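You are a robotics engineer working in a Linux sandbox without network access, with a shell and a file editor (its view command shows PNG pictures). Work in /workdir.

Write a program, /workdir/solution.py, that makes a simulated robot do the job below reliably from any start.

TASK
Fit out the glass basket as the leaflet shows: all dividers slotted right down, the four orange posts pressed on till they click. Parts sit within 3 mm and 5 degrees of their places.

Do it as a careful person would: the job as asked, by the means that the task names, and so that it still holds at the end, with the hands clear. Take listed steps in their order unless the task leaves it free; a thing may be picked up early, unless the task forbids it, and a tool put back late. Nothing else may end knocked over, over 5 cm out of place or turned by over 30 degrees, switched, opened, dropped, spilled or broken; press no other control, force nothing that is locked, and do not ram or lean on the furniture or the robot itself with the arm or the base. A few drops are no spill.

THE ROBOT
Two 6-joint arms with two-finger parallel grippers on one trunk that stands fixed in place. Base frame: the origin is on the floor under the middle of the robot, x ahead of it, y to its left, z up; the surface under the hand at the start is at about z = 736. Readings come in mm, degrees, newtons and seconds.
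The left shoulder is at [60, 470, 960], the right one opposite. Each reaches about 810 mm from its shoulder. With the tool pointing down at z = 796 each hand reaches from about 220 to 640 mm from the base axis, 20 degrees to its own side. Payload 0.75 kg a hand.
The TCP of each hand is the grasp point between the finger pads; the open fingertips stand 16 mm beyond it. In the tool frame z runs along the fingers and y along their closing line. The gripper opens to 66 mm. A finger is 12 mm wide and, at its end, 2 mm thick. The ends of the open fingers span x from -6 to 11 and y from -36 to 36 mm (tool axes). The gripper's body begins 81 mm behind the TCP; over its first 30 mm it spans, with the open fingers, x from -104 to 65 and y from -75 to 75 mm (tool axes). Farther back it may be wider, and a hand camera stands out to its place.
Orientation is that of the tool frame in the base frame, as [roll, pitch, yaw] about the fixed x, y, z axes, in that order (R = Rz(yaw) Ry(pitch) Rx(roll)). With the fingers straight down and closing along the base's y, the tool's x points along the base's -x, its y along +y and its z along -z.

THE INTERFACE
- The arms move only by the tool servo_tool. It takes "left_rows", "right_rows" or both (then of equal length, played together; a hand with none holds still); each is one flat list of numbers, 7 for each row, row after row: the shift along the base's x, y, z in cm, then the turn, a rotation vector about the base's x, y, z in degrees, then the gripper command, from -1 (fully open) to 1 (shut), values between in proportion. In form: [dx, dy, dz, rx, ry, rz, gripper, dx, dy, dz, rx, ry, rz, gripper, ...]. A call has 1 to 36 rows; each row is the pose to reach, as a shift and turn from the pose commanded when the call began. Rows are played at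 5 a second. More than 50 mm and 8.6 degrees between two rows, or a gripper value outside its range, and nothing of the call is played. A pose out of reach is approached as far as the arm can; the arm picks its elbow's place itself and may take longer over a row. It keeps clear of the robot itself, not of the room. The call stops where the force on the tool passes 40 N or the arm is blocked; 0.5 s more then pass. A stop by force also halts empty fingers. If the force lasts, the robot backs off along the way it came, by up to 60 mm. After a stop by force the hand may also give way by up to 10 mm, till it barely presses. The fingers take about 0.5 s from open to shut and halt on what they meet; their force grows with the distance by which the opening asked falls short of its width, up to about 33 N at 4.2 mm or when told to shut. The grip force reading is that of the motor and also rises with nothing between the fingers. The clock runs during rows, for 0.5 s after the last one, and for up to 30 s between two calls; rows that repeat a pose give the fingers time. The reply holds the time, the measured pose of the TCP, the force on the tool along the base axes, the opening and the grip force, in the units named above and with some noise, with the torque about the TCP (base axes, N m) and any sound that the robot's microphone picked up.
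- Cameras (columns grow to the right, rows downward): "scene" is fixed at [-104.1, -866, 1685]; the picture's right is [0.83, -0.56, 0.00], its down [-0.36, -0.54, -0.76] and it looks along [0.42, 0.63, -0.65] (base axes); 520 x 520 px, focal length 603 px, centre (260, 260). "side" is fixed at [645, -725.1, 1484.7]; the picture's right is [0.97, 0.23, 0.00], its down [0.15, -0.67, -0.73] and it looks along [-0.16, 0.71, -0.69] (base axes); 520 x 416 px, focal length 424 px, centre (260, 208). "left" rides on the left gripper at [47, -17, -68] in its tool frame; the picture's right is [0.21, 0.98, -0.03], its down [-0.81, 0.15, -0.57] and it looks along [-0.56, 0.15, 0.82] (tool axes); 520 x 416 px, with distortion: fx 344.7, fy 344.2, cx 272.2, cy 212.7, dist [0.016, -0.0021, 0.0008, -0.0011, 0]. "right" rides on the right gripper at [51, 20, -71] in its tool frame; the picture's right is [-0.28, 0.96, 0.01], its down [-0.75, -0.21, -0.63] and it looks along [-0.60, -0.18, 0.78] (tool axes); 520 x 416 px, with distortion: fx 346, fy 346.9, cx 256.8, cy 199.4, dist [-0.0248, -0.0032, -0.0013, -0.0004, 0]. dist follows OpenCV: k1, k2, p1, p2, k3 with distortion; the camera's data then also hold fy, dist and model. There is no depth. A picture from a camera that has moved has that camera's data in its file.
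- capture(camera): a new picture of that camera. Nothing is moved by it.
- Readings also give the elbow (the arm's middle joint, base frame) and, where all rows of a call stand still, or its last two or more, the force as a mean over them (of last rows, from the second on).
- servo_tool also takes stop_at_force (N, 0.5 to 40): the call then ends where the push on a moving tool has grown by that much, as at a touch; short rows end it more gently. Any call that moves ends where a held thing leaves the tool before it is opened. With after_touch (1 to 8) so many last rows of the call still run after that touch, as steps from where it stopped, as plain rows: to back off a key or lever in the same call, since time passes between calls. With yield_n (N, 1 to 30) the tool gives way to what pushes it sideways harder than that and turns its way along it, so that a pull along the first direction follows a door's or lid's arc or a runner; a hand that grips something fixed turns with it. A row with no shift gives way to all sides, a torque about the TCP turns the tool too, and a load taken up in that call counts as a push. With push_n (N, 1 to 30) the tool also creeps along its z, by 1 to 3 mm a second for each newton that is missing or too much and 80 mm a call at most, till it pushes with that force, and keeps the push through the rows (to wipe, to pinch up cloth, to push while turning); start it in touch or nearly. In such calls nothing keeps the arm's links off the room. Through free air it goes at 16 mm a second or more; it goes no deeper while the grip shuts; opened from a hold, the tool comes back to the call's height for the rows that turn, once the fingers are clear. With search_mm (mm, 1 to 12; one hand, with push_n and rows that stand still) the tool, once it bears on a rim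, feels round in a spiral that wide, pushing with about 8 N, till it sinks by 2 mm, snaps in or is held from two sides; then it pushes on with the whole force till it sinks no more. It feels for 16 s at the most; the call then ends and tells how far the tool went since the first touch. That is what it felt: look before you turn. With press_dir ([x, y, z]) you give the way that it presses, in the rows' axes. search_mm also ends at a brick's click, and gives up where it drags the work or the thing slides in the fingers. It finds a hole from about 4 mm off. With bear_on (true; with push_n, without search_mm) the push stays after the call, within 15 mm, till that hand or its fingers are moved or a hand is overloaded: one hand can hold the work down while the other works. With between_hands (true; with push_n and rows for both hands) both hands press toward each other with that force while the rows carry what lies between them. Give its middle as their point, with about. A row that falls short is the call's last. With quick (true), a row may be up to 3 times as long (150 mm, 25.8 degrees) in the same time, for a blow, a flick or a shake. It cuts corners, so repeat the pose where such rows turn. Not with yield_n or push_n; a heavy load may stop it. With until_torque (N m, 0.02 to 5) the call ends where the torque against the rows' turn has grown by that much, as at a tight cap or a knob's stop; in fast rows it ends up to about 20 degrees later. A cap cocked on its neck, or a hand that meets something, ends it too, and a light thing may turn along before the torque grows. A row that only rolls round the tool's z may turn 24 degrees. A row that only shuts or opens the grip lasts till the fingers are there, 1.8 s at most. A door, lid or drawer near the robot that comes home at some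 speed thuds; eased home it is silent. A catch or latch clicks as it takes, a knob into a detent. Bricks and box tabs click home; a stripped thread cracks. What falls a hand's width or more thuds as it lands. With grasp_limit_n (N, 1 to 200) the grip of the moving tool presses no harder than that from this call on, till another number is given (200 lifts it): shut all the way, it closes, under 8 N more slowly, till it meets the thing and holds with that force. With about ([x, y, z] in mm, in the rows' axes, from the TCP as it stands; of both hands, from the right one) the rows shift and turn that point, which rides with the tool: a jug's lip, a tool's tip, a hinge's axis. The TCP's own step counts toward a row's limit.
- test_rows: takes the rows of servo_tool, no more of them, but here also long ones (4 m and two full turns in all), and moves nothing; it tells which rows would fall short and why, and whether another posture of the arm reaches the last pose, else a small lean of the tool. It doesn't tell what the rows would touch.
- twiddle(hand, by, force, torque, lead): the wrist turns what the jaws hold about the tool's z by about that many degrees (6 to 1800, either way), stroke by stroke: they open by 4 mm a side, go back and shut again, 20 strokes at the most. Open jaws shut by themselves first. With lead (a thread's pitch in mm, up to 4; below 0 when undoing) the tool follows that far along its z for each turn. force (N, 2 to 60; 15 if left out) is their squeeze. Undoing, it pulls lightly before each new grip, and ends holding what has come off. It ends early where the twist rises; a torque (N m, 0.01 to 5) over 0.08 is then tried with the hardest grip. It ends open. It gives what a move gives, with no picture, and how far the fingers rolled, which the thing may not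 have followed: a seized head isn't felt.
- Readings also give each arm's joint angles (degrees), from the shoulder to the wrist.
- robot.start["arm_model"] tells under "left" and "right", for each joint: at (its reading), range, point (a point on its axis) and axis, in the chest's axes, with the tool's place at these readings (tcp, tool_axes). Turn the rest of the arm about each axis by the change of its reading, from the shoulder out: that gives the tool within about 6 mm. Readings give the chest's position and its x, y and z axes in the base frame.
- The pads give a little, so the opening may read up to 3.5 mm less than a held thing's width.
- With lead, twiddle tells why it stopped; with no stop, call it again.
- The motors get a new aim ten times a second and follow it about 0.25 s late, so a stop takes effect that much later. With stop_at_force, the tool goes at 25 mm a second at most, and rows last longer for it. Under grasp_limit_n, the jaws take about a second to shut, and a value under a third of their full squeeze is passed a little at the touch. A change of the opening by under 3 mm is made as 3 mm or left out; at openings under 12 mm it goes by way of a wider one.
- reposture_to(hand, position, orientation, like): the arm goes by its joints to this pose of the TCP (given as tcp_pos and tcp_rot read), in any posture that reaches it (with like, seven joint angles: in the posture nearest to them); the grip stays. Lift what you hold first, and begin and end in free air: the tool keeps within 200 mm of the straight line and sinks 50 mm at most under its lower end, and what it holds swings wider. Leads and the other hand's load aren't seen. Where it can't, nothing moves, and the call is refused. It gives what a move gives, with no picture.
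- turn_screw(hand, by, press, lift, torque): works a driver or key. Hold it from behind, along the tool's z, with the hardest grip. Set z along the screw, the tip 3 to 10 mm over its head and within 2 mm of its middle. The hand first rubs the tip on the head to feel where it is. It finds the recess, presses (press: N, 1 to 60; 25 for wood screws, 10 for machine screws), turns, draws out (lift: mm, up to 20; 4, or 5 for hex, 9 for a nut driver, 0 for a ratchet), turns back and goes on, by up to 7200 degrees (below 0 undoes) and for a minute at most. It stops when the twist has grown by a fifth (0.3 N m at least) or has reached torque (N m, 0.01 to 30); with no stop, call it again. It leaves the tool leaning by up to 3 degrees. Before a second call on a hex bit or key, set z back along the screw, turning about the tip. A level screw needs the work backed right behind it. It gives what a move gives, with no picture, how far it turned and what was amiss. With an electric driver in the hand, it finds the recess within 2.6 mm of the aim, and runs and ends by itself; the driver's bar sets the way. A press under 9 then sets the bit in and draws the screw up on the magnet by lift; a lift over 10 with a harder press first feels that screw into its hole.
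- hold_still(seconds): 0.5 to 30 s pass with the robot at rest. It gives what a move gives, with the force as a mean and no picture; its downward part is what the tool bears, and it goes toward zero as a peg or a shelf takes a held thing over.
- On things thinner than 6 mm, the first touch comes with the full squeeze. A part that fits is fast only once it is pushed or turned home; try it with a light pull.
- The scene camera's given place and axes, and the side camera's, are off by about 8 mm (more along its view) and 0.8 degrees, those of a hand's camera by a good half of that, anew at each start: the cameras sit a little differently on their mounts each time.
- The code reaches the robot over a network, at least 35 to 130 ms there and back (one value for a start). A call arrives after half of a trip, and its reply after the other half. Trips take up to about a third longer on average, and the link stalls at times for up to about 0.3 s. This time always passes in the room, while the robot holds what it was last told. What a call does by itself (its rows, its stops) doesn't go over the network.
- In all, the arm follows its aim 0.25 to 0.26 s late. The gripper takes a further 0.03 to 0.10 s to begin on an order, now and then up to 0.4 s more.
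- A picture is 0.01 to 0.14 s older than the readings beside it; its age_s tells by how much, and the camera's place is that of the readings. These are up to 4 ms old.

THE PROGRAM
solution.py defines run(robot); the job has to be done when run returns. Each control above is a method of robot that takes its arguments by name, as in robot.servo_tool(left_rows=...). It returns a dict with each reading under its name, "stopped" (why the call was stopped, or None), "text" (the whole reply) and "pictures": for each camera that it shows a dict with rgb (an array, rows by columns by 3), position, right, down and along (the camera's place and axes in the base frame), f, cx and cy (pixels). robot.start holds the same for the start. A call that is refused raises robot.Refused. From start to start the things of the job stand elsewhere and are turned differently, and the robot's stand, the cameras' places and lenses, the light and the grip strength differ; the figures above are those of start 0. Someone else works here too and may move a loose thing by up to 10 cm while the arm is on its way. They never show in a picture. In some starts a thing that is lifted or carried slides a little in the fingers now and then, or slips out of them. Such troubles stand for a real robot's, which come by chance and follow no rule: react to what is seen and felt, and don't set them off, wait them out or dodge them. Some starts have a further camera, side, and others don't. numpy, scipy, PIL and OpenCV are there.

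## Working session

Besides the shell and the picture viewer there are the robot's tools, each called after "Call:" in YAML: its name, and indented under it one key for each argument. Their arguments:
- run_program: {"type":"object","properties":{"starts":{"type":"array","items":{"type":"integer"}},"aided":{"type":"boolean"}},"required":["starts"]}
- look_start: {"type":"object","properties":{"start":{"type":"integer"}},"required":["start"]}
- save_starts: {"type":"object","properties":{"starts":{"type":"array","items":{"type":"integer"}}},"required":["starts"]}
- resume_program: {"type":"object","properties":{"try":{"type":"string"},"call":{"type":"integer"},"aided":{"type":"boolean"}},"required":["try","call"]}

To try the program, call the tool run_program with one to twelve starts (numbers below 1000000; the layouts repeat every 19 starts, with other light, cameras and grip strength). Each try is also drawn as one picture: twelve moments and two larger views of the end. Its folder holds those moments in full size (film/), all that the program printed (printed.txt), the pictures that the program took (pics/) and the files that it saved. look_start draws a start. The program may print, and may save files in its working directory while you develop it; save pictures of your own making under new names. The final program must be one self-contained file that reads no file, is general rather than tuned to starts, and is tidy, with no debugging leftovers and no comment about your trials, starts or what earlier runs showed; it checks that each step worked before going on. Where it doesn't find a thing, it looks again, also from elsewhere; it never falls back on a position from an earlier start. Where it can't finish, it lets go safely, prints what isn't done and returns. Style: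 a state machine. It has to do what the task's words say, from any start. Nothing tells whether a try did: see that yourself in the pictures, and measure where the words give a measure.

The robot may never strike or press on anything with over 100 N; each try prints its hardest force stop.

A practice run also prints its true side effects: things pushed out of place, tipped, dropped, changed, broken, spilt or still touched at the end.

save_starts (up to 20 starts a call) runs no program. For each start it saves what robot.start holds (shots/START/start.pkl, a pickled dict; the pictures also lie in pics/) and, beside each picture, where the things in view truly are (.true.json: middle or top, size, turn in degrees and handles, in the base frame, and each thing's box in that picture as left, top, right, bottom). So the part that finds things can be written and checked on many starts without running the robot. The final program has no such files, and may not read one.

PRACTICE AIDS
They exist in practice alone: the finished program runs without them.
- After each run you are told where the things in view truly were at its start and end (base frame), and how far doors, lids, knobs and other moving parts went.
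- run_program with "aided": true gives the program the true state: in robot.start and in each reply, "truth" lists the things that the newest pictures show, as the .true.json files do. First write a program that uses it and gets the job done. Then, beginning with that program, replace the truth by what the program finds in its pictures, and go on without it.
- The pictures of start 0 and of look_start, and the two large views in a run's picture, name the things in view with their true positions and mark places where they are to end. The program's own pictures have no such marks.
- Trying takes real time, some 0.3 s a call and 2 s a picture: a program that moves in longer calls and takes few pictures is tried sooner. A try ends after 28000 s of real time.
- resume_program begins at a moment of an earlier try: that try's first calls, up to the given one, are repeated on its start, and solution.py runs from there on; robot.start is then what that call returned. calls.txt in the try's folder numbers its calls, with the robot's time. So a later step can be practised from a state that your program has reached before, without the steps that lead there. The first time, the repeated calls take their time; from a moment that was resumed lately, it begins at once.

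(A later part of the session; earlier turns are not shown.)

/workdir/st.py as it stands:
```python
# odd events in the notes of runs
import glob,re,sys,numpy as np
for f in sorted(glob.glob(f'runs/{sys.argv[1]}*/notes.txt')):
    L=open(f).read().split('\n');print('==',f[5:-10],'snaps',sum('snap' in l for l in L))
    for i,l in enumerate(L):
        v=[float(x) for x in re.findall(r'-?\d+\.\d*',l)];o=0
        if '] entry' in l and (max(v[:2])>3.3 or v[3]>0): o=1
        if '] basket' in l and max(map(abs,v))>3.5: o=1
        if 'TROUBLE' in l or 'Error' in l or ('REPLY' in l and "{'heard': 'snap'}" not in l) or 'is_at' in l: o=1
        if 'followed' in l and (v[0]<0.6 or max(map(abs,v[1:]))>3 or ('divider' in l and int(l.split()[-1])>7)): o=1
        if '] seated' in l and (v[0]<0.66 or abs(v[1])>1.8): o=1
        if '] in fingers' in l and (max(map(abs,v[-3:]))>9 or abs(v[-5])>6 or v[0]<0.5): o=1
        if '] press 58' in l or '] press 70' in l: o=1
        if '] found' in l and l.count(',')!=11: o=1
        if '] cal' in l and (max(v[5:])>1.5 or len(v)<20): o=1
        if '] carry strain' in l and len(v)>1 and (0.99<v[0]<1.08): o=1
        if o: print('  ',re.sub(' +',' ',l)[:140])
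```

Call:
run_program:
  starts: [124,125,126,127,128,129,130,131,132,133,134,135]

```text
start 124: the program ran to its end; ended at 706 s after 423 calls; force stops 0; side effects: none; picture: runs/025_start124/film.png
truly, at the start (base frame, mm): beige glass basket middle [536.0, 30.0, 788.0], turned -98.0 degrees; grey divider middle [600.0, 447.0, 779.0], turned 167.0 degrees; blue divider middle [520.0, -233.0, 779.0], turned 176.0 degrees; grey divider middle [588.0, 393.0, 779.0], turned 167.0 degrees; blue divider middle [515.0, -303.0, 779.0], turned -180.0 degrees; grey divider middle [575.0, 339.0, 779.0], turned 167.0 degrees; blue divider middle [515.0, -358.0, 779.0], turned 0.0 degrees; grey divider middle [563.0, 284.0, 779.0], turned 167.0 degrees; blue divider middle [515.0, -414.0, 779.0], turned 0.0 degrees; orange stacking post middle [456.0, 395.0, 773.0], turned -98.0 degrees; orange stacking post middle [386.0, -331.0, 773.0], turned -90.0 degrees; orange stacking post middle [707.0, 337.0, 773.0], turned -15.0 degrees; orange stacking post middle [644.0, -330.0, 773.0], turned -54.0 degrees; black drain tray middle [515.0, -330.0, 757.0], turned -90.0 degrees
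truly, at the end (base frame, mm): beige glass basket middle [532.0, 26.0, 788.0], turned -97.0 degrees; grey divider middle [545.0, 130.0, 784.0], turned 173.0 degrees; blue divider middle [635.0, 15.0, 784.0], turned -97.0 degrees; grey divider middle [536.0, 61.0, 784.0], turned 173.0 degrees; blue divider middle [498.0, 31.0, 784.0], turned -97.0 degrees; grey divider middle [528.0, -8.0, 784.0], turned 173.0 degrees; blue divider middle [566.0, 23.0, 784.0], turned 83.0 degrees; grey divider middle [520.0, -77.0, 784.0], turned -7.0 degrees; blue divider middle [429.0, 39.0, 784.0], turned 83.0 degrees; orange stacking post middle [386.0, 211.0, 843.0], turned -45.0 degrees; orange stacking post middle [347.0, -119.0, 843.0], turned -143.0 degrees; orange stacking post middle [716.0, 172.0, 843.0], turned -22.0 degrees; orange stacking post middle [677.0, -159.0, 843.0], turned 0.0 degrees; black drain tray middle [515.0, -330.0, 757.0], turned -90.0 degrees; black drain tray middle [581.0, 366.0, 757.0], turned -103.0 degrees; new white cartridge middle [585.0, -512.0, 781.0], turned -96.0 degrees

start 125: the program ran to its end; ended at 728 s after 432 calls; force stops 0; side effects: none; picture: runs/025_start125/film.png
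truly, at the start (base frame, mm): beige glass basket middle [500.0, 9.0, 774.0], turned -79.0 degrees; grey divider middle [403.0, 425.0, 766.0], turned -171.0 degrees; blue divider middle [480.0, -296.0, 766.0], turned -171.0 degrees; grey divider middle [406.0, 386.0, 766.0], turned -176.0 degrees; blue divider middle [481.0, -333.0, 766.0], turned -171.0 degrees; grey divider middle [419.0, 319.0, 766.0], turned -171.0 degrees; blue divider middle [498.0, -402.0, 766.0], turned -171.0 degrees; grey divider middle [427.0, 266.0, 766.0], turned -171.0 degrees; blue divider middle [506.0, -455.0, 766.0], turned 1.0 degrees; orange stacking post middle [303.0, 336.0, 760.0], turned 72.0 degrees; orange stacking post middle [384.0, -391.0, 760.0], turned 169.0 degrees; orange stacking post middle [538.0, 364.0, 760.0], turned -109.0 degrees; orange stacking post middle [632.0, -335.0, 760.0], turned 78.0 degrees; black drain tray middle [415.0, 346.0, 744.0], turned -81.0 degrees
truly, at the end (base frame, mm): beige glass basket middle [500.0, 7.0, 774.0], turned -79.0 degrees; grey divider middle [481.0, 105.0, 770.0], turned -169.0 degrees; blue divider middle [467.0, 0.0, 770.0], turned -79.0 degrees; grey divider middle [493.0, 40.0, 770.0], turned -169.0 degrees; blue divider middle [401.0, -12.0, 770.0], turned -79.0 degrees; grey divider middle [519.0, -91.0, 770.0], turned 11.0 degrees; blue divider middle [598.0, 26.0, 770.0], turned -79.0 degrees; grey divider middle [506.0, -26.0, 770.0], turned -169.0 degrees; blue divider middle [532.0, 13.0, 770.0], turned 101.0 degrees; orange stacking post middle [312.0, 134.0, 827.0], turned 147.0 degrees; orange stacking post middle [373.0, -180.0, 827.0], turned 180.0 degrees; orange stacking post middle [626.0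, 195.0, 827.0], turned -158.0 degrees; orange stacking post middle [687.0, -119.0, 827.0], turned 74.0 degrees; black drain tray middle [415.0, 346.0, 744.0], turned -82.0 degrees; black drain tray middle [493.0, -375.0, 744.0], turned -81.0 degrees; new white cartridge middle [615.0, -511.0, 769.0], turned -82.0 degrees

start 126: the program ran to its end; ended at 699 s after 418 calls; force stops 0; side effects: none; picture: runs/025_start126/film.png
truly, at the start (base frame, mm): beige glass basket middle [463.0, 25.0, 777.0], turned -76.0 degrees; grey divider middle [423.0, 418.0, 769.0], turned -169.0 degrees; blue divider middle [536.0, -245.0, 769.0], turned -163.0 degrees; grey divider middle [429.0, 379.0, 769.0], turned -169.0 degrees; blue divider middle [548.0, -281.0, 769.0], turned -165.0 degrees; grey divider middle [440.0, 326.0, 769.0], turned -169.0 degrees; blue divider middle [563.0, -333.0, 769.0], turned -165.0 degrees; grey divider middle [449.0, 288.0, 769.0], turned -165.0 degrees; blue divider middle [585.0, -396.0, 769.0], turned -166.0 degrees; orange stacking post middle [311.0, 328.0, 763.0], turned 3.0 degrees; orange stacking post middle [444.0, -340.0, 763.0], turned -107.0 degrees; orange stacking post middle [558.0, 377.0, 763.0], turned -27.0 degrees; orange stacking post middle [666.0, -276.0, 763.0], turned 180.0 degrees; black drain tray middle [556.0, -307.0, 747.0], turned -75.0 degrees; black drain tray middle [434.0, 352.0, 747.0], turned -79.0 degrees
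truly, at the end (base frame, mm): beige glass basket middle [461.0, 25.0, 777.0], turned -76.0 degrees; grey divider middle [437.0, 123.0, 773.0], turned -166.0 degrees; blue divider middle [362.0, 1.0, 773.0], turned -76.0 degrees; grey divider middle [469.0, -8.0, 773.0], turned -166.0 degrees; blue divider middle [428.0, 16.0, 773.0], turned -76.0 degrees; grey divider middle [485.0, -74.0, 773.0], turned 14.0 degrees; blue divider middle [494.0, 33.0, 773.0], turned -76.0 degrees; grey divider middle [453.0, 57.0, 773.0], turned -166.0 degrees; blue divider middle [560.0, 49.0, 773.0], turned -76.0 degrees; orange stacking post middle [265.0, 143.0, 830.0], turned -44.0 degrees; orange stacking post middle [342.0, -171.0, 830.0], turned -64.0 degrees; orange stacking post middle [579.0, 221.0, 830.0], turned -17.0 degrees; orange stacking post middle [657.0, -94.0, 830.0], turned 164.0 degrees; black drain tray middle [435.0, 352.0, 747.0], turned -79.0 degrees; black drain tray middle [556.0, -307.0, 747.0], turned -75.0 degrees; new white cartridge middle [647.0, -475.0, 771.0], turned -79.0 degrees

start 127: the program ran to its end; ended at 708 s after 440 calls; force stops 0; side effects: none; picture: runs/025_start127/film.png
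truly, at the start (base frame, mm): beige glass basket middle [482.0, -137.0, 792.0], turned -97.0 degrees; grey divider middle [541.0, 271.0, 783.0], turned 172.0 degrees; blue divider middle [464.0, -412.0, 783.0], turned 175.0 degrees; grey divider middle [459.0, -467.0, 783.0], turned 176.0 degrees; blue divider middle [533.0, 216.0, 783.0], turned 172.0 degrees; grey divider middle [455.0, -523.0, 783.0], turned -4.0 degrees; blue divider middle [525.0, 161.0, 783.0], turned -8.0 degrees; grey divider middle [521.0, 124.0, 783.0], turned 176.0 degrees; blue divider middle [447.0, -573.0, 783.0], turned 180.0 degrees; orange stacking post middle [394.0, 206.0, 777.0], turned -52.0 degrees; orange stacking post middle [328.0, -485.0, 777.0], turned -129.0 degrees; orange stacking post middle [668.0, 169.0, 777.0], turned -9.0 degrees; orange stacking post middle [586.0, -506.0, 777.0], turned 69.0 degrees; black drain tray middle [529.0, 188.0, 760.0], turned -98.0 degrees; black drain tray middle [457.0, -495.0, 760.0], turned -95.0 degrees
truly, at the end (base frame, mm): beige glass basket middle [480.0, -134.0, 792.0], turned -98.0 degrees; grey divider middle [495.0, -31.0, 787.0], turned 172.0 degrees; blue divider middle [446.0, -129.0, 787.0], turned -98.0 degrees; grey divider middle [475.0, -168.0, 787.0], turned 172.0 degrees; blue divider middle [583.0, -148.0, 787.0], turned 82.0 degrees; grey divider middle [466.0, -236.0, 787.0], turned -8.0 degrees; blue divider middle [377.0, -119.0, 787.0], turned -98.0 degrees; grey divider middle [485.0, -99.0, 787.0], turned 172.0 degrees; blue divider middle [515.0, -138.0, 787.0], turned -98.0 degrees; orange stacking post middle [339.0, 54.0, 846.0], turned 0.0 degrees; orange stacking post middle [292.0,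 -275.0, 846.0], turned 163.0 degrees; orange stacking post middle [668.0, 7.0, 846.0], turned -48.0 degrees; orange stacking post middle [621.0, -322.0, 846.0], turned 60.0 degrees; black drain tray middle [457.0, -495.0, 760.0], turned -95.0 degrees; black drain tray middle [529.0, 187.0, 760.0], turned -98.0 degrees; new white cartridge middle [492.0, -668.0, 785.0], turned -100.0 degrees

start 128: the program ran to its end; ended at 629 s after 391 calls; force stops 0; side effects: none; picture: runs/025_start128/film.png
truly, at the start (base frame, mm): beige glass basket middle [485.0, 3.0, 773.0], turned -91.0 degrees; grey divider middle [480.0, -264.0, 765.0], turned 174.0 degrees; blue divider middle [470.0, 449.0, 765.0], turned 175.0 degrees; grey divider middle [466.0, 397.0, 765.0], turned 175.0 degrees; blue divider middle [457.0, 295.0, 765.0], turned 175.0 degrees; grey divider middle [461.0, 346.0, 765.0], turned 175.0 degrees; blue divider middle [469.0, -353.0, 765.0], turned 174.0 degrees; grey divider middle [475.0, -302.0, 765.0], turned 173.0 degrees; blue divider middle [467.0, -421.0, 765.0], turned 178.0 degrees; orange stacking post middle [345.0, 382.0, 759.0], turned -163.0 degrees; orange stacking post middle [354.0, -314.0, 759.0], turned 131.0 degrees; orange stacking post middle [565.0, 362.0, 759.0], turned -19.0 degrees; orange stacking post middle [591.0, -341.0, 759.0], turned 154.0 degrees; black drain tray middle [464.0, 372.0, 744.0], turned -95.0 degrees; black drain tray middle [472.0, -328.0, 744.0], turned -96.0 degrees
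truly, at the end (base frame, mm): beige glass basket middle [483.0, 2.0, 773.0], turned -91.0 degrees; grey divider middle [483.0, -30.0, 769.0], turned 179.0 degrees; blue divider middle [388.0, 4.0, 769.0], turned 89.0 degrees; grey divider middle [485.0, 98.0, 769.0], turned 179.0 degrees; blue divider middle [580.0, 0.0, 769.0], turned 89.0 degrees; grey divider middle [484.0, 34.0, 769.0], turned 179.0 degrees; blue divider middle [516.0, 2.0, 769.0], turned -91.0 degrees; grey divider middle [482.0, -94.0, 769.0], turned 179.0 degrees; blue divider middle [452.0, 3.0, 769.0], turned -91.0 degrees; orange stacking post middle [332.0, 158.0, 823.0], turned 130.0 degrees; orange stacking post middle [328.0, -149.0, 823.0], turned 176.0 degrees; orange stacking post middle [639.0, 154.0, 823.0], turned -81.0 degrees; orange stacking post middle [635.0, -153.0, 823.0], turned -162.0 degrees; black drain tray middle [464.0, 370.0, 744.0], turned -95.0 degrees; black drain tray middle [473.0, -327.0, 744.0], turned -96.0 degrees; new white cartridge middle [554.0, -522.0, 769.0], turned -90.0 degrees

start 129: the program ran to its end; ended at 787 s after 467 calls; force stops 0; side effects: none; picture: runs/025_start129/film.png
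truly, at the start (base frame, mm): beige glass basket middle [477.0, 148.0, 780.0], turned -80.0 degrees; grey divider middle [371.0, 530.0, 772.0], turned -178.0 degrees; blue divider middle [512.0, -128.0, 772.0], turned -164.0 degrees; grey divider middle [381.0, 477.0, 772.0], turned -170.0 degrees; blue divider middle [535.0, -196.0, 772.0], turned -166.0 degrees; grey divider middle [390.0, 425.0, 772.0], turned -170.0 degrees; blue divider middle [548.0, -248.0, 772.0], turned -166.0 degrees; grey divider middle [401.0, 359.0, 772.0], turned -169.0 degrees; blue divider middle [564.0, -316.0, 772.0], turned -170.0 degrees; orange stacking post middle [264.0, 428.0, 766.0], turned 106.0 degrees; orange stacking post middle [421.0, -253.0, 766.0], turned 144.0 degrees; orange stacking post middle [493.0, 470.0, 766.0], turned -28.0 degrees; orange stacking post middle [662.0, -191.0, 766.0], turned 34.0 degrees; black drain tray middle [385.0, 451.0, 750.0], turned -80.0 degrees; black drain tray middle [541.0, -222.0, 750.0], turned -76.0 degrees
truly, at the end (base frame, mm): beige glass basket middle [476.0, 148.0, 780.0], turned -79.0 degrees; grey divider middle [457.0, 245.0, 776.0], turned -169.0 degrees; blue divider middle [379.0, 128.0, 776.0], turned -79.0 degrees; grey divider middle [470.0, 180.0, 776.0], turned -169.0 degrees; blue divider middle [444.0, 140.0, 776.0], turned -79.0 degrees; grey divider middle [482.0, 114.0, 776.0], turned -169.0 degrees; blue divider middle [509.0, 153.0, 776.0], turned -79.0 degrees; grey divider middle [495.0, 49.0, 776.0], turned -169.0 degrees; blue divider middle [574.0, 166.0, 776.0], turned -79.0 degrees; orange stacking post middle [289.0, 274.0, 832.0], turned -137.0 degrees; orange stacking post middle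 [350.0, -40.0, 832.0], turned -144.0 degrees; orange stacking post middle [602.0, 335.0, 832.0], turned -19.0 degrees; orange stacking post middle [663.0, 21.0, 832.0], turned 75.0 degrees; black drain tray middle [386.0, 451.0, 750.0], turned -79.0 degrees; black drain tray middle [541.0, -222.0, 750.0], turned -76.0 degrees; new white cartridge middle [687.0, -347.0, 775.0], turned -77.0 degrees

start 130: the program ran to its end; ended at 643 s after 383 calls; force stops 0; side effects: none; picture: runs/025_start130/film.png
truly, at the start (base frame, mm): beige glass basket middle [523.0, -12.0, 789.0], turned -82.0 degrees; grey divider middle [520.0, -337.0, 781.0], turned 17.0 degrees; blue divider middle [380.0, 391.0, 781.0], turned -171.0 degrees; grey divider middle [388.0, 338.0, 781.0], turned -171.0 degrees; blue divider middle [501.0, -273.0, 781.0], turned 19.0 degrees; grey divider middle [397.0, 286.0, 781.0], turned -171.0 degrees; blue divider middle [535.0, -388.0, 781.0], turned -163.0 degrees; grey divider middle [551.0, -439.0, 781.0], turned -163.0 degrees; blue divider middle [406.0, 246.0, 781.0], turned -172.0 degrees; orange stacking post middle [282.0, 293.0, 775.0], turned -70.0 degrees; orange stacking post middle [385.0, -406.0, 775.0], turned 136.0 degrees; orange stacking post middle [514.0, 332.0, 775.0], turned -32.0 degrees; orange stacking post middle [645.0, -326.0, 775.0], turned 53.0 degrees; black drain tray middle [393.0, 312.0, 759.0], turned -81.0 degrees
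truly, at the end (base frame, mm): beige glass basket middle [520.0, -12.0, 789.0], turned -82.0 degrees; grey divider middle [525.0, -45.0, 785.0], turned 8.0 degrees; blue divider middle [553.0, -7.0, 785.0], turned 98.0 degrees; grey divider middle [516.0, 21.0, 785.0], turned -172.0 degrees; blue divider middle [422.0, -25.0, 785.0], turned 98.0 degrees; grey divider middle [507.0, 86.0, 785.0], turned -172.0 degrees; blue divider middle [488.0, -17.0, 785.0], turned -82.0 degrees; grey divider middle [534.0, -110.0, 785.0], turned -172.0 degrees; blue divider middle [618.0, 1.0, 785.0], turned 98.0 degrees; orange stacking post middle [342.0, 124.0, 841.0], turned 13.0 degrees; orange stacking post middle [385.0, -190.0, 841.0], turned -111.0 degrees; orange stacking post middle [699.0, -147.0, 841.0], turned 32.0 degrees; black drain tray middle [392.0, 313.0, 759.0], turned -81.0 degrees; black drain tray middle [527.0, -362.0, 759.0], turned -73.0 degrees; new white cartridge middle [658.0, -501.0, 784.0], turned -77.0 degrees

start 131: the program ran to its end; ended at 647 s after 387 calls; force stops 0; side effects: none; picture: runs/025_start131/film.png
truly, at the start (base frame, mm): beige glass basket middle [452.0, -24.0, 785.0], turned -85.0 degrees; grey divider middle [459.0, 433.0, 777.0], turned -171.0 degrees; blue divider middle [486.0, -285.0, 777.0], turned -167.0 degrees; grey divider middle [465.0, 408.0, 777.0], turned -171.0 degrees; blue divider middle [492.0, -336.0, 777.0], turned -171.0 degrees; grey divider middle [472.0, 343.0, 777.0], turned -171.0 degrees; blue divider middle [506.0, -399.0, 777.0], turned -171.0 degrees; grey divider middle [480.0, 293.0, 777.0], turned 19.0 degrees; blue divider middle [513.0, -449.0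, 777.0], turned -171.0 degrees; orange stacking post middle [346.0, 358.0, 771.0], turned 27.0 degrees; orange stacking post middle [386.0, -392.0, 771.0], turned -25.0 degrees; orange stacking post middle [585.0, 387.0, 771.0], turned 95.0 degrees; orange stacking post middle [618.0, -356.0, 771.0], turned -148.0 degrees; black drain tray middle [502.0, -374.0, 756.0], turned -81.0 degrees
truly, at the end (base frame, mm): beige glass basket middle [449.0, -22.0, 785.0], turned -86.0 degrees; grey divider middle [442.0, 72.0, 781.0], turned -176.0 degrees; blue divider middle [544.0, -16.0, 781.0], turned -85.0 degrees; grey divider middle [447.0, 9.0, 781.0], turned -176.0 degrees; blue divider middle [356.0, -29.0, 781.0], turned -86.0 degrees; grey divider middle [452.0, -54.0, 781.0], turned -176.0 degrees; blue divider middle [418.0, -25.0, 781.0], turned -86.0 degrees; grey divider middle [457.0, -116.0, 781.0], turned -176.0 degrees; blue divider middle [481.0, -19.0, 781.0], turned -86.0 degrees; orange stacking post middle [287.0, 117.0, 834.0], turned 15.0 degrees; orange stacking post middle [310.0, -185.0, 834.0], turned -94.0 degrees; orange stacking post middle [589.0, 140.0, 834.0], turned 113.0 degrees; orange stacking post middle [612.0, -162.0, 834.0], turned -157.0 degrees; black drain tray middle [468.0, 369.0, 756.0], turned -81.0 degrees; black drain tray middle [502.0, -374.0, 756.0], turned -81.0 degrees; new white cartridge middle [599.0, -511.0, 782.0], turned -86.0 degrees

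start 132: the program ran to its end; ended at 683 s after 413 calls; force stops 0; side effects: none; picture: runs/025_start132/film.png
truly, at the start (base frame, mm): beige glass basket middle [451.0, -9.0, 777.0], turned -171.0 degrees; grey divider middle [458.0, 408.0, 769.0], turned 14.0 degrees; blue divider middle [526.0, -264.0, 769.0], turned -169.0 degrees; grey divider middle [464.0, 371.0, 769.0], turned -172.0 degrees; blue divider middle [536.0, -318.0, 769.0], turned -169.0 degrees; grey divider middle [468.0, 297.0, 769.0], turned -175.0 degrees; blue divider middle [547.0, -373.0, 769.0], turned -169.0 degrees; grey divider middle [477.0, 229.0, 769.0], turned -173.0 degrees; blue divider middle [557.0, -428.0, 769.0], turned -169.0 degrees; orange stacking post middle [327.0, 315.0, 762.0], turned -1.0 degrees; orange stacking post middle [415.0, -370.0, 762.0], turned -93.0 degrees; orange stacking post middle [576.0, 334.0, 762.0], turned -162.0 degrees; orange stacking post middle [680.0, -321.0, 762.0], turned -61.0 degrees; black drain tray middle [466.0, 325.0, 746.0], turned -85.0 degrees; black drain tray middle [542.0, -346.0, 746.0], turned -79.0 degrees
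truly, at the end (base frame, mm): beige glass basket middle [449.0, -9.0, 777.0], turned -171.0 degrees; grey divider middle [433.0, 94.0, 773.0], turned 9.0 degrees; blue divider middle [484.0, -3.0, 773.0], turned -81.0 degrees; grey divider middle [444.0, 26.0, 773.0], turned -171.0 degrees; blue divider middle [347.0, -25.0, 773.0], turned -81.0 degrees; grey divider middle [455.0, -43.0, 773.0], turned -171.0 degrees; blue divider middle [415.0, -15.0, 773.0], turned -81.0 degrees; grey divider middle [466.0, -111.0, 773.0], turned 9.0 degrees; blue divider middle [552.0, 7.0, 773.0], turned -81.0 degrees; orange stacking post middle [259.0, 129.0, 832.0], turned -37.0 degrees; orange stacking post middle [312.0, -199.0, 832.0], turned 50.0 degrees; orange stacking post middle [587.0, 182.0, 832.0], turned -134.0 degrees; orange stacking post middle [640.0, -147.0, 832.0], turned -95.0 degrees; black drain tray middle [466.0, 325.0, 746.0], turned -85.0 degrees; black drain tray middle [541.0, -346.0, 746.0], turned -79.0 degrees; new white cartridge middle [652.0, -488.0, 770.0], turned -82.0 degrees

start 133: the program ran to its end; ended at 673 s after 413 calls; force stops 0; side effects: none; picture: runs/025_start133/film.png
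truly, at the start (base frame, mm): beige glass basket middle [555.0, 25.0, 779.0], turned -89.0 degrees; grey divider middle [493.0, 457.0, 771.0], turned -166.0 degrees; blue divider middle [578.0, -379.0, 771.0], turned 2.0 degrees; grey divider middle [574.0, -270.0, 771.0], turned -178.0 degrees; blue divider middle [537.0, 293.0, 771.0], turned -171.0 degrees; grey divider middle [572.0, -216.0, 771.0], turned -178.0 degrees; blue divider middle [576.0, -325.0, 771.0], turned -178.0 degrees; grey divider middle [519.0, 351.0, 771.0], turned -166.0 degrees; blue divider middle [506.0, 404.0, 771.0], turned 15.0 degrees; orange stacking post middle [398.0, 347.0, 765.0], turned 58.0 degrees; orange stacking post middle [437.0, -303.0, 765.0], turned 38.0 degrees; orange stacking post middle [635.0, 408.0, 765.0], turned -82.0 degrees; orange stacking post middle [717.0, -294.0, 765.0], turned -35.0 degrees; black drain tray middle [575.0, -297.0, 748.0], turned -88.0 degrees
truly, at the end (base frame, mm): beige glass basket middle [553.0, 23.0, 779.0], turned -89.0 degrees; grey divider middle [551.0, 124.0, 775.0], turned -179.0 degrees; blue divider middle [452.0, 20.0, 775.0], turned 91.0 degrees; grey divider middle [556.0, -79.0, 775.0], turned -179.0 degrees; blue divider middle [655.0, 24.0, 775.0], turned 91.0 degrees; grey divider middle [555.0, -12.0, 775.0], turned -179.0 degrees; blue divider middle [520.0, 22.0, 775.0], turned -89.0 degrees; grey divider middle [553.0, 56.0, 775.0], turned -179.0 degrees; blue divider middle [588.0, 23.0, 775.0], turned -89.0 degrees; orange stacking post middle [386.0, 182.0, 832.0], turned 60.0 degrees; orange stacking post middle [394.0, -144.0, 832.0], turned 101.0 degrees; orange stacking post middle [712.0,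 190.0, 832.0], turned -140.0 degrees; orange stacking post middle [720.0, -136.0, 832.0], turned -18.0 degrees; black drain tray middle [513.0, 376.0, 748.0], turned -76.0 degrees; black drain tray middle [575.0, -297.0, 748.0], turned -88.0 degrees; new white cartridge middle [666.0, -456.0, 773.0], turned -86.0 degrees

start 134: the program ran to its end; ended at 685 s after 412 calls; force stops 0; side effects: none; picture: runs/025_start134/film.png
truly, at the start (base frame, mm): beige glass basket middle [532.0, -30.0, 789.0], turned -105.0 degrees; grey divider middle [570.0, 358.0, 781.0], turned 164.0 degrees; blue divider middle [542.0, 261.0, 781.0], turned 165.0 degrees; grey divider middle [556.0, 310.0, 781.0], turned 164.0 degrees; blue divider middle [414.0, -303.0, 781.0], turned 175.0 degrees; grey divider middle [416.0, -267.0, 781.0], turned -4.0 degrees; blue divider middle [410.0, -353.0, 781.0], turned 175.0 degrees; grey divider middle [529.0, 213.0, 781.0], turned 164.0 degrees; blue divider middle [405.0, -403.0, 781.0], turned 175.0 degrees; orange stacking post middle [438.0, 317.0, 775.0], turned 41.0 degrees; orange stacking post middle [313.0, -318.0, 775.0], turned 29.0 degrees; orange stacking post middle [661.0, 254.0, 775.0], turned 21.0 degrees; orange stacking post middle [542.0, -339.0, 775.0], turned -31.0 degrees; black drain tray middle [412.0, -328.0, 760.0], turned -95.0 degrees
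truly, at the end (base frame, mm): beige glass basket middle [526.0, -29.0, 789.0], turned -105.0 degrees; grey divider middle [551.0, 61.0, 785.0], turned 165.0 degrees; blue divider middle [437.0, -5.0, 785.0], turned 75.0 degrees; grey divider middle [535.0, 1.0, 785.0], turned 165.0 degrees; blue divider middle [497.0, -21.0, 785.0], turned -105.0 degrees; grey divider middle [503.0, -119.0, 785.0], turned -15.0 degrees; blue divider middle [556.0, -37.0, 785.0], turned -105.0 degrees; grey divider middle [519.0, -59.0, 785.0], turned 165.0 degrees; blue divider middle [617.0, -53.0, 785.0], turned -105.0 degrees; orange stacking post middle [420.0, 154.0, 838.0], turned -36.0 degrees; orange stacking post middle [343.0, -135.0, 838.0], turned -46.0 degrees; orange stacking post middle [709.0, 77.0, 838.0], turned -24.0 degrees; orange stacking post middle [632.0, -212.0, 838.0], turned 29.0 degrees; black drain tray middle [412.0, -326.0, 760.0], turned -95.0 degrees; new white cartridge middle [465.0, -577.0, 786.0], turned -102.0 degrees; black drain tray middle [549.0, 285.0, 760.0], turned -106.0 degrees

start 135: the program ran to its end; ended at 761 s after 465 calls; force stops 0; side effects: none; picture: runs/025_start135/film.png
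truly, at the start (base frame, mm): beige glass basket middle [469.0, -5.0, 775.0], turned -78.0 degrees; grey divider middle [411.0, 424.0, 766.0], turned -176.0 degrees; blue divider middle [559.0, -220.0, 766.0], turned -166.0 degrees; grey divider middle [415.0, 368.0, 766.0], turned -176.0 degrees; blue divider middle [575.0, -275.0, 766.0], turned -164.0 degrees; grey divider middle [419.0, 313.0, 766.0], turned -176.0 degrees; blue divider middle [590.0, -362.0, 766.0], turned -163.0 degrees; grey divider middle [422.0, 258.0, 766.0], turned -176.0 degrees; blue divider middle [603.0, -394.0, 766.0], turned -164.0 degrees; orange stacking post middle [288.0, 332.0, 760.0], turned -158.0 degrees; orange stacking post middle [468.0, -348.0, 760.0], turned -14.0 degrees; orange stacking post middle [545.0, 350.0, 760.0], turned -116.0 degrees; orange stacking post middle [703.0, -299.0, 760.0], turned -149.0 degrees; black drain tray middle [580.0, -313.0, 744.0], turned -74.0 degrees; black drain tray middle [417.0, 341.0, 744.0], turned -86.0 degrees
truly, at the end (base frame, mm): beige glass basket middle [465.0, -7.0, 775.0], turned -78.0 degrees; grey divider middle [444.0, 95.0, 771.0], turned -168.0 degrees; blue divider middle [499.0, 2.0, 771.0], turned -78.0 degrees; grey divider middle [458.0, 27.0, 771.0], turned -168.0 degrees; blue divider middle [432.0, -14.0, 771.0], turned -78.0 degrees; grey divider middle [473.0, -40.0, 771.0], turned 12.0 degrees; blue divider middle [364.0, -28.0, 771.0], turned -78.0 degrees; grey divider middle [487.0, -107.0, 771.0], turned 12.0 degrees; blue divider middle [567.0, 16.0, 771.0], turned -78.0 degrees; orange stacking post middle [268.0, 120.0, 829.0], turned 170.0 degrees; orange stacking post middle [339.0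, -204.0, 829.0], turned -3.0 degrees; orange stacking post middle [592.0, 191.0, 829.0], turned -106.0 degrees; orange stacking post middle [662.0, -133.0, 829.0], turned -92.0 degrees; black drain tray middle [417.0, 340.0, 744.0], turned -86.0 degrees; black drain tray middle [580.0, -313.0, 744.0], turned -74.0 degrees; new white cartridge middle [668.0, -489.0, 768.0], turned -78.0 degrees
pressing: the part has not entered its seat
```

```bash
cd /workdir && cp solution.py v/sol_025.py && cp -r src v/src_025 && grep -c snap runs/025_start130/notes.txt; python3 st.py 025 | tail -40; wc -l src/* solution.py; cat mk.sh
```

```text
4
   [98] in fingers 0.70 5 [ -0.09 -0.05 0.01 -3.3 -0.07 -28.44]
== 025_start130 snaps 4
== 025_start131 snaps 4
== 025_start132 snaps 4
   [152] in fingers 0.76 5 [ 0.07 0.03 0.09 -1.04 -0.4 -22.71]
   [214] is_at 0.20 [(219, 0.88), (119, 0.98), (142, 0.55)]
   [214] is_at 7.00 [(209, 0.39), (118, 0.98), (180, 0.25)]
   [214] is_at 7.00 [(209, 0.38), (118, 0.98), (180, 0.24)]
   [214] is_at 7.00 [(209, 0.39), (118, 0.98), (180, 0.25)]
   [224] is_at 0.40 [(424, 0.86), (347, 0.96), (162, 0.62)]
== 025_start133 snaps 4
   [101] in fingers 0.48 5 [ 0.01 0.54 -0.12 1.09 -0.01 -0.65]
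   [106] in fingers 0.45 5 [ 0.01 -0.22 -0.01 -0.14 -0.33 0.76]
   [198] is_at 0.10 [(60, 0.19), (100, 0.92), (287, 0.81)]
   [198] is_at 6.80 [(67, 0.2), (98, 0.42), (287, 0.8)]
   [222] is_at 0.40 [(74, 0.4), (126, 0.93), (123, 0.7)]
   [222] is_at 4.60 [(81, 0.5), (128, 0.48), (119, 0.66)]
   [222] is_at 6.00 [(80, 0.26), (128, 0.56), (134, 0.55)]
   [228] is_at 1.00 [(359, 0.81), (346, 0.96), (165, 0.6)]
== 025_start134 snaps 4
   [101] is_at 0.30 [(593, 0.92), (54, 0.92), (164, 0.64)]
   [101] is_at 6.00 [(619, 0.41), (58, 0.44), (164, 0.72)]
   [101] is_at 6.00 [(619, 0.4), (58, 0.44), (164, 0.71)]
   [101] is_at 5.30 [(575, 0.47), (54, 0.91), (161, 0.37)]
   [101] is_at 5.20 [(576, 0.47), (54, 0.91), (161, 0.36)]
   [208] is_at 0.50 [(102, 0.53), (166, 0.95), (207, 0.85)]
   [208] is_at 4.00 [(94, 0.39), (169, 0.95), (192, 0.51)]
   [208] is_at 4.00 [(94, 0.39), (169, 0.95), (192, 0.51)]
   [208] is_at 4.00 [(94, 0.39), (169, 0.95), (192, 0.51)]
   [298] is_at 0.70 [(127, 0.98), (104, 0.6)]
   [298] is_at 6.30 [(123, 0.96), (99, 0.48)]
   [298] is_at 6.20 [(123, 0.96), (99, 0.47)]
   [298] is_at 6.30 [(123, 0.96), (99, 0.48)]
   [302] is_at 0.30 [(137, 0.88), (103, 0.59)]
   [302] is_at 6.20 [(131, 0.88), (100, 0.45)]
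   [302] is_at 6.20 [(131, 0.88), (100, 0.44)]
   [302] is_at 6.20 [(131, 0.88), (100, 0.44)]
== 025_start135 snaps 4
   [151] is_at 0.30 [(654, 0.94), (171, 0.56), (342, 0.95)]
   [337] TROUBLE pressing the part has not entered its seat 
   158 src/a_geometry.py
   231 src/b_picture.py
   189 src/c_basket.py
   488 src/d_parts.py
   279 src/e_arm.py
   693 src/f_job.py
  2070 solution.py
  4108 total
cd /workdir; cat src/*.py $1 dev/rec.py > solution.py && python3 -m py_compile solution.py
```

```bash
cd /workdir && cat src/a_geometry.py src/b_picture.py
```

```text
import collections
import copy
import functools
import itertools
import re

import cv2
import numpy as np
from scipy.ndimage import gaussian_filter1d, maximum_filter
from scipy.optimize import least_squares
from scipy.spatial.transform import Rotation

# --------------------------------------------------------------------------
# Poses: 4 x 4 matrices in mm; angles in degrees
# --------------------------------------------------------------------------

X, Y, Z = np.eye(3)
NONE = np.zeros(3)
norm = np.linalg.norm
inverse = np.linalg.inv


def shift(offset):
    matrix = np.eye(4)
    matrix[:3, 3] = offset
    return matrix


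def turn(axis, degrees):
    """A turn about a unit axis; an array of angles gives an array of poses."""
    angle = np.radians(np.asarray(degrees, float))[..., None, None]
    x, y, z = axis
    cross = np.array([[0, -z, y, 0], [z, 0, -x, 0], [-y, x, 0, 0], [0, 0, 0, 0]])
    return np.eye(4) + np.sin(angle) * cross + (1 - np.cos(angle)) * (cross @ cross)


def nudged(pose, change):
    """The pose turned about its own origin by change[:3] and shifted by change[3:]."""
    result = shift(pose[:3, 3] + change[3:])
    result[:3, :3] = cv2.Rodrigues(np.radians(change[:3]))[0] @ pose[:3, :3]
    return result


def difference(pose, other):
    """The change that nudges other into pose."""
    rotation = pose[..., :3, :3] @ np.swapaxes(other[..., :3, :3], -1, -2)
    angles = Rotation.from_matrix(rotation).as_rotvec(degrees=True)
    return np.concatenate([angles, pose[..., :3, 3] - other[..., :3, 3]], -1)


def carried(pose, points):
    return np.asarray(points, float) @ pose[:3, :3].T + pose[:3, 3]


def heading(direction):
    return np.degrees(np.arctan2(direction[1], direction[0]))


def wrapped(degrees, period=360):
    return (degrees + period / 2) % period - period / 2


def levelled(pose):
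    return shift(pose[:3, 3]) @ turn(Z, heading(pose[:3, 0]))


def raised(pose, height):
    return shift(height * Z) @ pose


def backed(tool, distance):
    """A hand's pose drawn back as steeply as can be without a shift along its closing line."""
    way = Z - tool[2, 1] * tool[:3, 1]
    return shift(distance * way / norm(way)) @ tool


def hand_pose(point, yaw=0, lean=0):
    """Fingers down at point, closing across the heading yaw, tips leaning toward it."""
    return shift(point) @ turn(Z, yaw) @ turn(Y, 180 - lean)


def clearance(points, solids):
    """How far the points keep from all (pose, boxes); a box is two opposite corners."""
    gaps = [np.inf]
    for pose, boxes in solids:
        offsets = np.abs(carried(inverse(pose), points)[:, None] - boxes.mean(1))
        gaps.append((offsets - np.ptp(boxes, axis=1) / 2).max(2).min())
    return min(gaps)


def cheapest(options):
    """Of options that begin with their cost, the first that costs least."""
    return min(options, key=lambda option: option[0])


def best(finds):
    """Of pairs of a score and a pose, the one with the highest score."""
    return max(finds, key=lambda find: find[0], default=(0, None))


class Trouble(Exception):
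    """A step did not work out."""


class Chain:
    """One arm's kinematics: waist, shoulder, elbow, forearm roll, wrist, tool roll."""

    def __init__(self, model, chest):
        points = np.array(model["point"])
        self.shoulder = points[1] + chest
        self.upper = norm(points[3] - points[1])
        self.fore = norm(points[5] - points[3])
        self.hand = norm(model["tcp"] - points[5])

    def links(self, joints):
        """The frame after each joint, then the tool's."""
        q = np.moveaxis(joints, -1, 0)
        waist = shift(self.shoulder) @ turn(Z, q[0])
        upper = waist @ turn(Y, q[1])
        fore = upper @ shift(self.upper * Z) @ turn(Y, q[2])
        roll = fore @ shift(self.fore * Z) @ turn(Z, q[3])
        wrist = roll @ turn(Y, q[4])
        return waist, upper, fore, roll, wrist, wrist @ shift(self.hand * Z) @ turn(Z, q[5])

    def forward(self, joints):
        return self.links(joints)[-1]

    def jacobian(self, joints):
        """The tool's change, as in nudged, for a degree of each joint."""
        links = np.array(self.links(joints))
        axes = links[range(6), :3, [2, 1, 1, 2, 1, 2]]
        levers = links[-1, :3, 3] - links[:, :3, 3]
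        return np.vstack([axes.T, np.radians(np.cross(axes, levers)).T])

    def wrist(self, tool):
        return tool[:3, 3] - self.hand * tool[:3, 2] - self.shoulder

    def backward(self, tool):
        """The joints for a pose; beyond reach, those of the stretched arm."""
        wrist = self.wrist(tool)
        cosine = (wrist @ wrist - self.upper ** 2 - self.fore ** 2) / (2 * self.upper * self.fore)
        bend = np.arccos(np.clip(cosine, -0.97, 0.98))
        inner = np.arctan2(self.fore * np.sin(bend), self.upper + self.fore * np.cos(bend))
        rise = np.arctan2(norm(wrist[:2]), wrist[2]) - inner
        rest = (turn(Z, heading(wrist)) @ turn(Y, np.degrees(rise + bend))).T @ tool
        return np.degrees([np.arctan2(wrist[1], wrist[0]), rise, bend,
                           np.arctan2(rest[1, 2], rest[0, 2]),
                           np.arccos(np.clip(rest[2, 2], -1, 1)),
                           np.arctan2(rest[2, 1], -rest[2, 0])])

    def loads(self, joints):
        """Roughly the torque of the arm's own weight on each joint, in N m."""
        links = np.array(self.links(joints))
        axes = links[range(6), :3, [2, 1, 1, 2, 1, 2]]
        upper, fore, hand = np.cross(links[[1, 2, 5], :3, 2], -Z) * [[5.5], [3.2], [0.6]]
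        return (axes * [NONE, upper + fore + hand, fore + hand, hand, hand, NONE]).sum(1)


# --------------------------------------------------------------------------
# Pictures, and fitting a thing's edges to them
# --------------------------------------------------------------------------
# An edge sample is four vectors in the thing's frame: its point, the edge's
# direction, the way to its brighter side (or NONE) and the side from which it
# shows (or NONE).

FREE, ON_TABLE = (10, 10, 10, 20, 20, 20), (1e-3, 1e-3, 10, 20, 20, 1e-3)


def hidden(points, eye, boxes):
    """Which points have one of the boxes between them and the eye."""
    rays = eye - points
    rays[np.abs(rays) < 1e-6] = 1e-6
    first, second = ((boxes[None, :, k] - points[:, None]) / rays[:, None] for k in (0, 1))
    enter, leave = np.minimum(first, second).max(2), np.maximum(first, second).min(2)
    return ((enter < leave) & (leave > 0) & (enter < 1)).any(1)


def unsigned(edges):
    return edges * [[1], [1], [0], [1]]


def sampled(image, pixels):
    return cv2.remap(image, pixels.astype(np.float32), None, cv2.INTER_LINEAR,
                     borderMode=cv2.BORDER_REPLICATE)


def blurred(image, sigma):
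    return cv2.GaussianBlur(image, (0, 0), sigma)


class Picture:
    """An undistorted picture with its camera's pose and what stands in its way."""

    def __init__(self, data, balance=1):
        self.focal = np.array([data["f"], data.get("fy", data["f"])])
        self.centre = np.array([data["cx"], data["cy"]]) - 0.5
        self.lens = np.eye(3)
        self.lens[:2] = np.c_[np.diag(self.focal), self.centre]
        rgb = (np.asarray(data["rgb"], float) * balance).astype(np.float32)
        self.size = np.array(rgb.shape[1::-1])
        maps = cv2.initUndistortRectifyMap(self.lens, np.array(data.get("dist", np.zeros(5))),
                                           None, self.lens, rgb.shape[1::-1], cv2.CV_32FC1)
        rgb = cv2.remap(rgb, *maps, cv2.INTER_CUBIC, borderMode=cv2.BORDER_REPLICATE)
        self.rgb = np.maximum(blurred(rgb, 0.6), 0)
        self.gray = self.rgb.mean(2)
        self.pose = shift(data["position"])
        axes = np.transpose([data["right"], data["down"], data["along"]])
        self.pose[:3, :3] = Rotation.from_matrix(axes).as_matrix()
        self.blockers = []

    @property
    def eye(self):
        return self.pose[:3, 3]

    def orange(self):
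        """The same picture, the brighter the more orange it is: about 50 to 80 on a post."""
        red, _, blue = np.moveaxis(self.rgb, 2, 0)
        tinted = copy.copy(self)
        tinted.gray = np.maximum(100 * (red - blue) / (red + blue + 20), 0)
        tinted.rgb = np.dstack([np.minimum(tinted.gray, 55)] * 3)
        return tinted

    def behind(self, solids):
        """The same picture, with these (pose, boxes) in its way as well."""
        other = copy.copy(self)
        other.blockers = self.blockers + solids
        vars(other).pop("orange", None)
        return other

    def colours(self, points):
        return sampled(self.rgb, self.project(points)[None])[0]

    def ray(self, pixels):
        """The way from the eye through each pixel, to a depth of 1."""
        return (pixels - self.centre) / self.focal @ self.pose[:3, :2].T + self.pose[:3, 2]

    def project(self, points):
        local = (points - self.eye) @ self.pose[:3, :3]
        return local[..., :2] / np.maximum(local[..., 2:], 1e-3) * self.focal + self.centre

    def shows(self, points, solids=()):
        """Which points lie in the picture and behind none of the (pose, boxes) given."""
        pixels = self.project(points)
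        seen = ((pixels > 7) & (pixels < self.size - 8)).all(1)
        for pose, boxes in [*self.blockers, *solids]:
            back = inverse(pose)
            seen[seen] = ~hidden(carried(back, points[seen]), carried(back, self.eye), boxes)
        return seen

    def plan(self, plane, half, step):
        """The picture laid onto a pose's x-y plane, a mask of what it covers, and the axis."""
        axis = np.arange(-half, half + step / 2, step)
        local = inverse(self.pose) @ plane @ shift([-half, -half, 0])
        warp = self.lens @ (local[:3, [0, 1, 3]] * [step, step, 1])
        detail = step * self.focal[0] / abs(self.eye[2] - plane[2, 3])
        image = cv2.warpPerspective(blurred(self.rgb, 0.25 * detail), warp, (len(axis),) * 2,
                                    flags=cv2.WARP_INVERSE_MAP | cv2.INTER_LINEAR,
                                    borderMode=cv2.BORDER_REPLICATE)
        coarse = np.linspace(-half, half, 100)
        points = np.stack(np.meshgrid(coarse, coarse, [0]), -1).reshape(-1, 3)
        seen = self.shows(carried(plane, points)).reshape(100, 100).astype(np.float32)
        return image, cv2.resize(seen, image.shape[:2]) > 0.9, axis

    def matches(self, plane, edges, reach, angles, step):
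        """How well edges that lie in a plane fit, for each turn and each shift within it."""
        margin = int(norm(edges[:, 0, :2], axis=1).max() / step) + 2
        count = 2 * int(reach / step) + 1
        image, seen, _ = self.plan(plane, (count // 2 + margin) * step, step)
        image = np.log(image + 25)
        slopes = [cv2.Sobel(image, -1, 1 - k, k, scale=4) for k in (0, 1)]

        @functools.cache
        def evidence(bearing, signed):
            cosine, sine = turn(Z, bearing)[:2, 0].tolist()
            across = cosine * slopes[0] + sine * slopes[1]
            along = np.abs(cosine * slopes[1] - sine * slopes[0])
            clear = ((across if signed else np.abs(across)) - along).mean(2)
            return (np.tanh(np.maximum(clear, 0)) - 0.35) * seen

        scores = np.zeros((len(angles), count, count), np.float32)
        for score, angle in zip(scores, angles):
            for point, direction, bright, _ in edges @ turn(Z, angle)[:3, :3].T:
                bearing = heading(bright) if bright.any() else heading(direction) + 90
                column, row = np.rint(point[:2] / step).astype(int) + margin
                score += evidence(round(bearing / 12) * 12, bright.any())[
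                    row:row + count, column:column + count]
        return scores / len(edges)

    def laid(self, pose, edges):
        """Each sample's pixel, direction and normal, and the sign of its brighter side."""
        pixels, ahead, bright = (self.project(carried(pose, edges[:, 0] + offset))
                                 for offset in (0, edges[:, 1], edges[:, 2]))
        along = (ahead - pixels) / (norm(ahead - pixels, axis=1, keepdims=True) + 1e-9)
        normal = along[:, ::-1] * [1, -1]
        return pixels, along, normal, np.sign(((bright - pixels) * normal).sum(1))[:, None]

    def steps(self, pose, edges, width):
        """How much brighter it is width mm to each sample's bright side than to the other."""
        if not len(edges):
            return np.zeros(0)
        pixels, _, normal, sign = self.laid(pose, edges)
        reach = sign * normal * (1 + width * self.focal[0] / norm(self.eye - pose[:3, 3]))
        return np.subtract(*sampled(self.gray, np.array([pixels + reach, pixels - reach])))

    def find_edges(self, pose, edges, span):
        """Each sample's normal, the place of the edge found along it, and a weight."""
        pixels, along, normal, sign = self.laid(pose, edges)
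        steps = np.arange(-span - 1, span + 1.01, 0.5)
        across = pixels[:, None] + steps[:, None] * normal[:, None]
        profile = sum(sampled(self.rgb, across + k * along[:, None]) for k in (-1, 0, 1)) / 3
        slope = profile[:, 2:] - profile[:, :-2]
        slope = np.where(sign == 0, np.sqrt((slope ** 2).mean(2)), slope.mean(2) * sign)
        before, here, after, steps = slope[:, :-2], slope[:, 1:-1], slope[:, 2:], steps[2:-2]
        peaks = np.where((here >= before) & (here > after), np.maximum(here, 0), 0)
        top = np.arange(len(edges)), (peaks * np.exp(-0.5 * (steps / span) ** 2)).argmax(1)
        curve = np.minimum(before[top] - 2 * here[top] + after[top], -1e-6)
        offset = steps[top[1]] + np.clip(0.25 * (before[top] - after[top]) / curve, -0.3, 0.3)
        return normal, (pixels * normal).sum(1) + offset, np.clip((peaks[top] - 2) / 4, 0, 1)

    def misses(self, pose, edges, normal, found):
        """How far the samples lie from the edges found, and how nudging the pose moves them."""
        points = carried(pose, edges[:, 0])
        local = (points - self.eye) @ self.pose[:3, :3]
        scaled = normal * self.focal / local[:, 2:]
        rate = np.c_[scaled, -(scaled * local[:, :2]).sum(1) / local[:, 2]] @ self.pose[:3, :3].T
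        return (found - (self.project(points) * normal).sum(1),
                np.c_[np.radians(np.cross(points - pose[:3, 3], rate)), rate])

    def agreement(self, pose, edges, slack=1):
        """From 0 to 1 for each sample: whether the picture has an edge there."""
        if not len(edges):
            return np.zeros(0)
        normal, found, weight = self.find_edges(pose, edges, 2 * slack)
        return weight * np.exp(-0.8 * (self.misses(pose, edges, normal, found)[0] / slack) ** 2)


def fitted(pose, views, spans, spread=FREE, expected=None):
    """The pose that best lays the edges onto each (picture, edges) of views.

    spans: how far edges are sought, in pixels, round by round.  spread: how far
    the pose may lie from the expected one, about and along its own axes.
    """
    expected = pose if expected is None else expected
    prior = np.kron(np.eye(2), expected[:3, :3].T) / np.array(spread)[:, None]
    prior = prior.T @ prior
    views = [(picture, edges) for picture, edges in views if len(edges)]
    for span in spans:
        finds = [picture.find_edges(pose, edges, span) for picture, edges in views]
        for _ in range(3):
            matrix, pull = prior.copy(), prior @ difference(expected, pose)
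            for (picture, edges), (normal, found, weight) in zip(views, finds):
                miss, rate = picture.misses(pose, edges, normal, found)
                weight = weight / (1 + (3 * miss / span) ** 2)
                matrix += rate.T @ (rate * weight[:, None])
                pull += rate.T @ (miss * weight)
            pose = nudged(pose, np.linalg.solve(matrix, pull))
    return pose


def agreement(pose, views, slack=1):
    """The share of all the views' samples that lie on an edge."""
    scores = np.concatenate([picture.agreement(pose, edges, slack) for picture, edges in views])
    return scores.sum() / (len(scores) + 3)


def best_matches(scores, plane, angles, step):
    """The poses at which the scores of Picture.matches peak, the best first."""
    peaks = np.argwhere((scores == maximum_filter(scores, 7)) & (scores > 0.12 * scores.max()))
    for index in sorted(map(tuple, peaks), key=scores.__getitem__, reverse=True):
        y, x = (np.array(index[1:]) - scores.shape[1] // 2) * step
        yield plane @ shift([x, y, 0]) @ turn(Z, angles[index[0]])


def strokes(pictures):
    """The straight edges on whose two ends two of the pictures agree, as pairs of points."""
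    sights = []
    for picture in pictures:
        lines = cv2.createLineSegmentDetector().detect(np.uint8(14 * np.sqrt(picture.gray)))[0]
        lines = np.reshape([] if lines is None else lines, (-1, 2, 2))
        sights.append((picture.eye, picture.ray(lines[norm(np.ptp(lines, axis=1), axis=1) > 18])))
    for (eye, rays), (other_eye, other_rays) in itertools.combinations(sights, 2):
        normals = np.cross(rays[:, None], other_rays)
        sizes = norm(normals, axis=3) + 1e-9
        depths = (np.cross(other_eye - eye, other_rays) * normals).sum(3) / sizes ** 2
        meeting = (np.abs(normals @ (other_eye - eye)) < 3 * sizes).all(2)
        yield from (eye + depths[..., None] * rays[:, None])[meeting]
```

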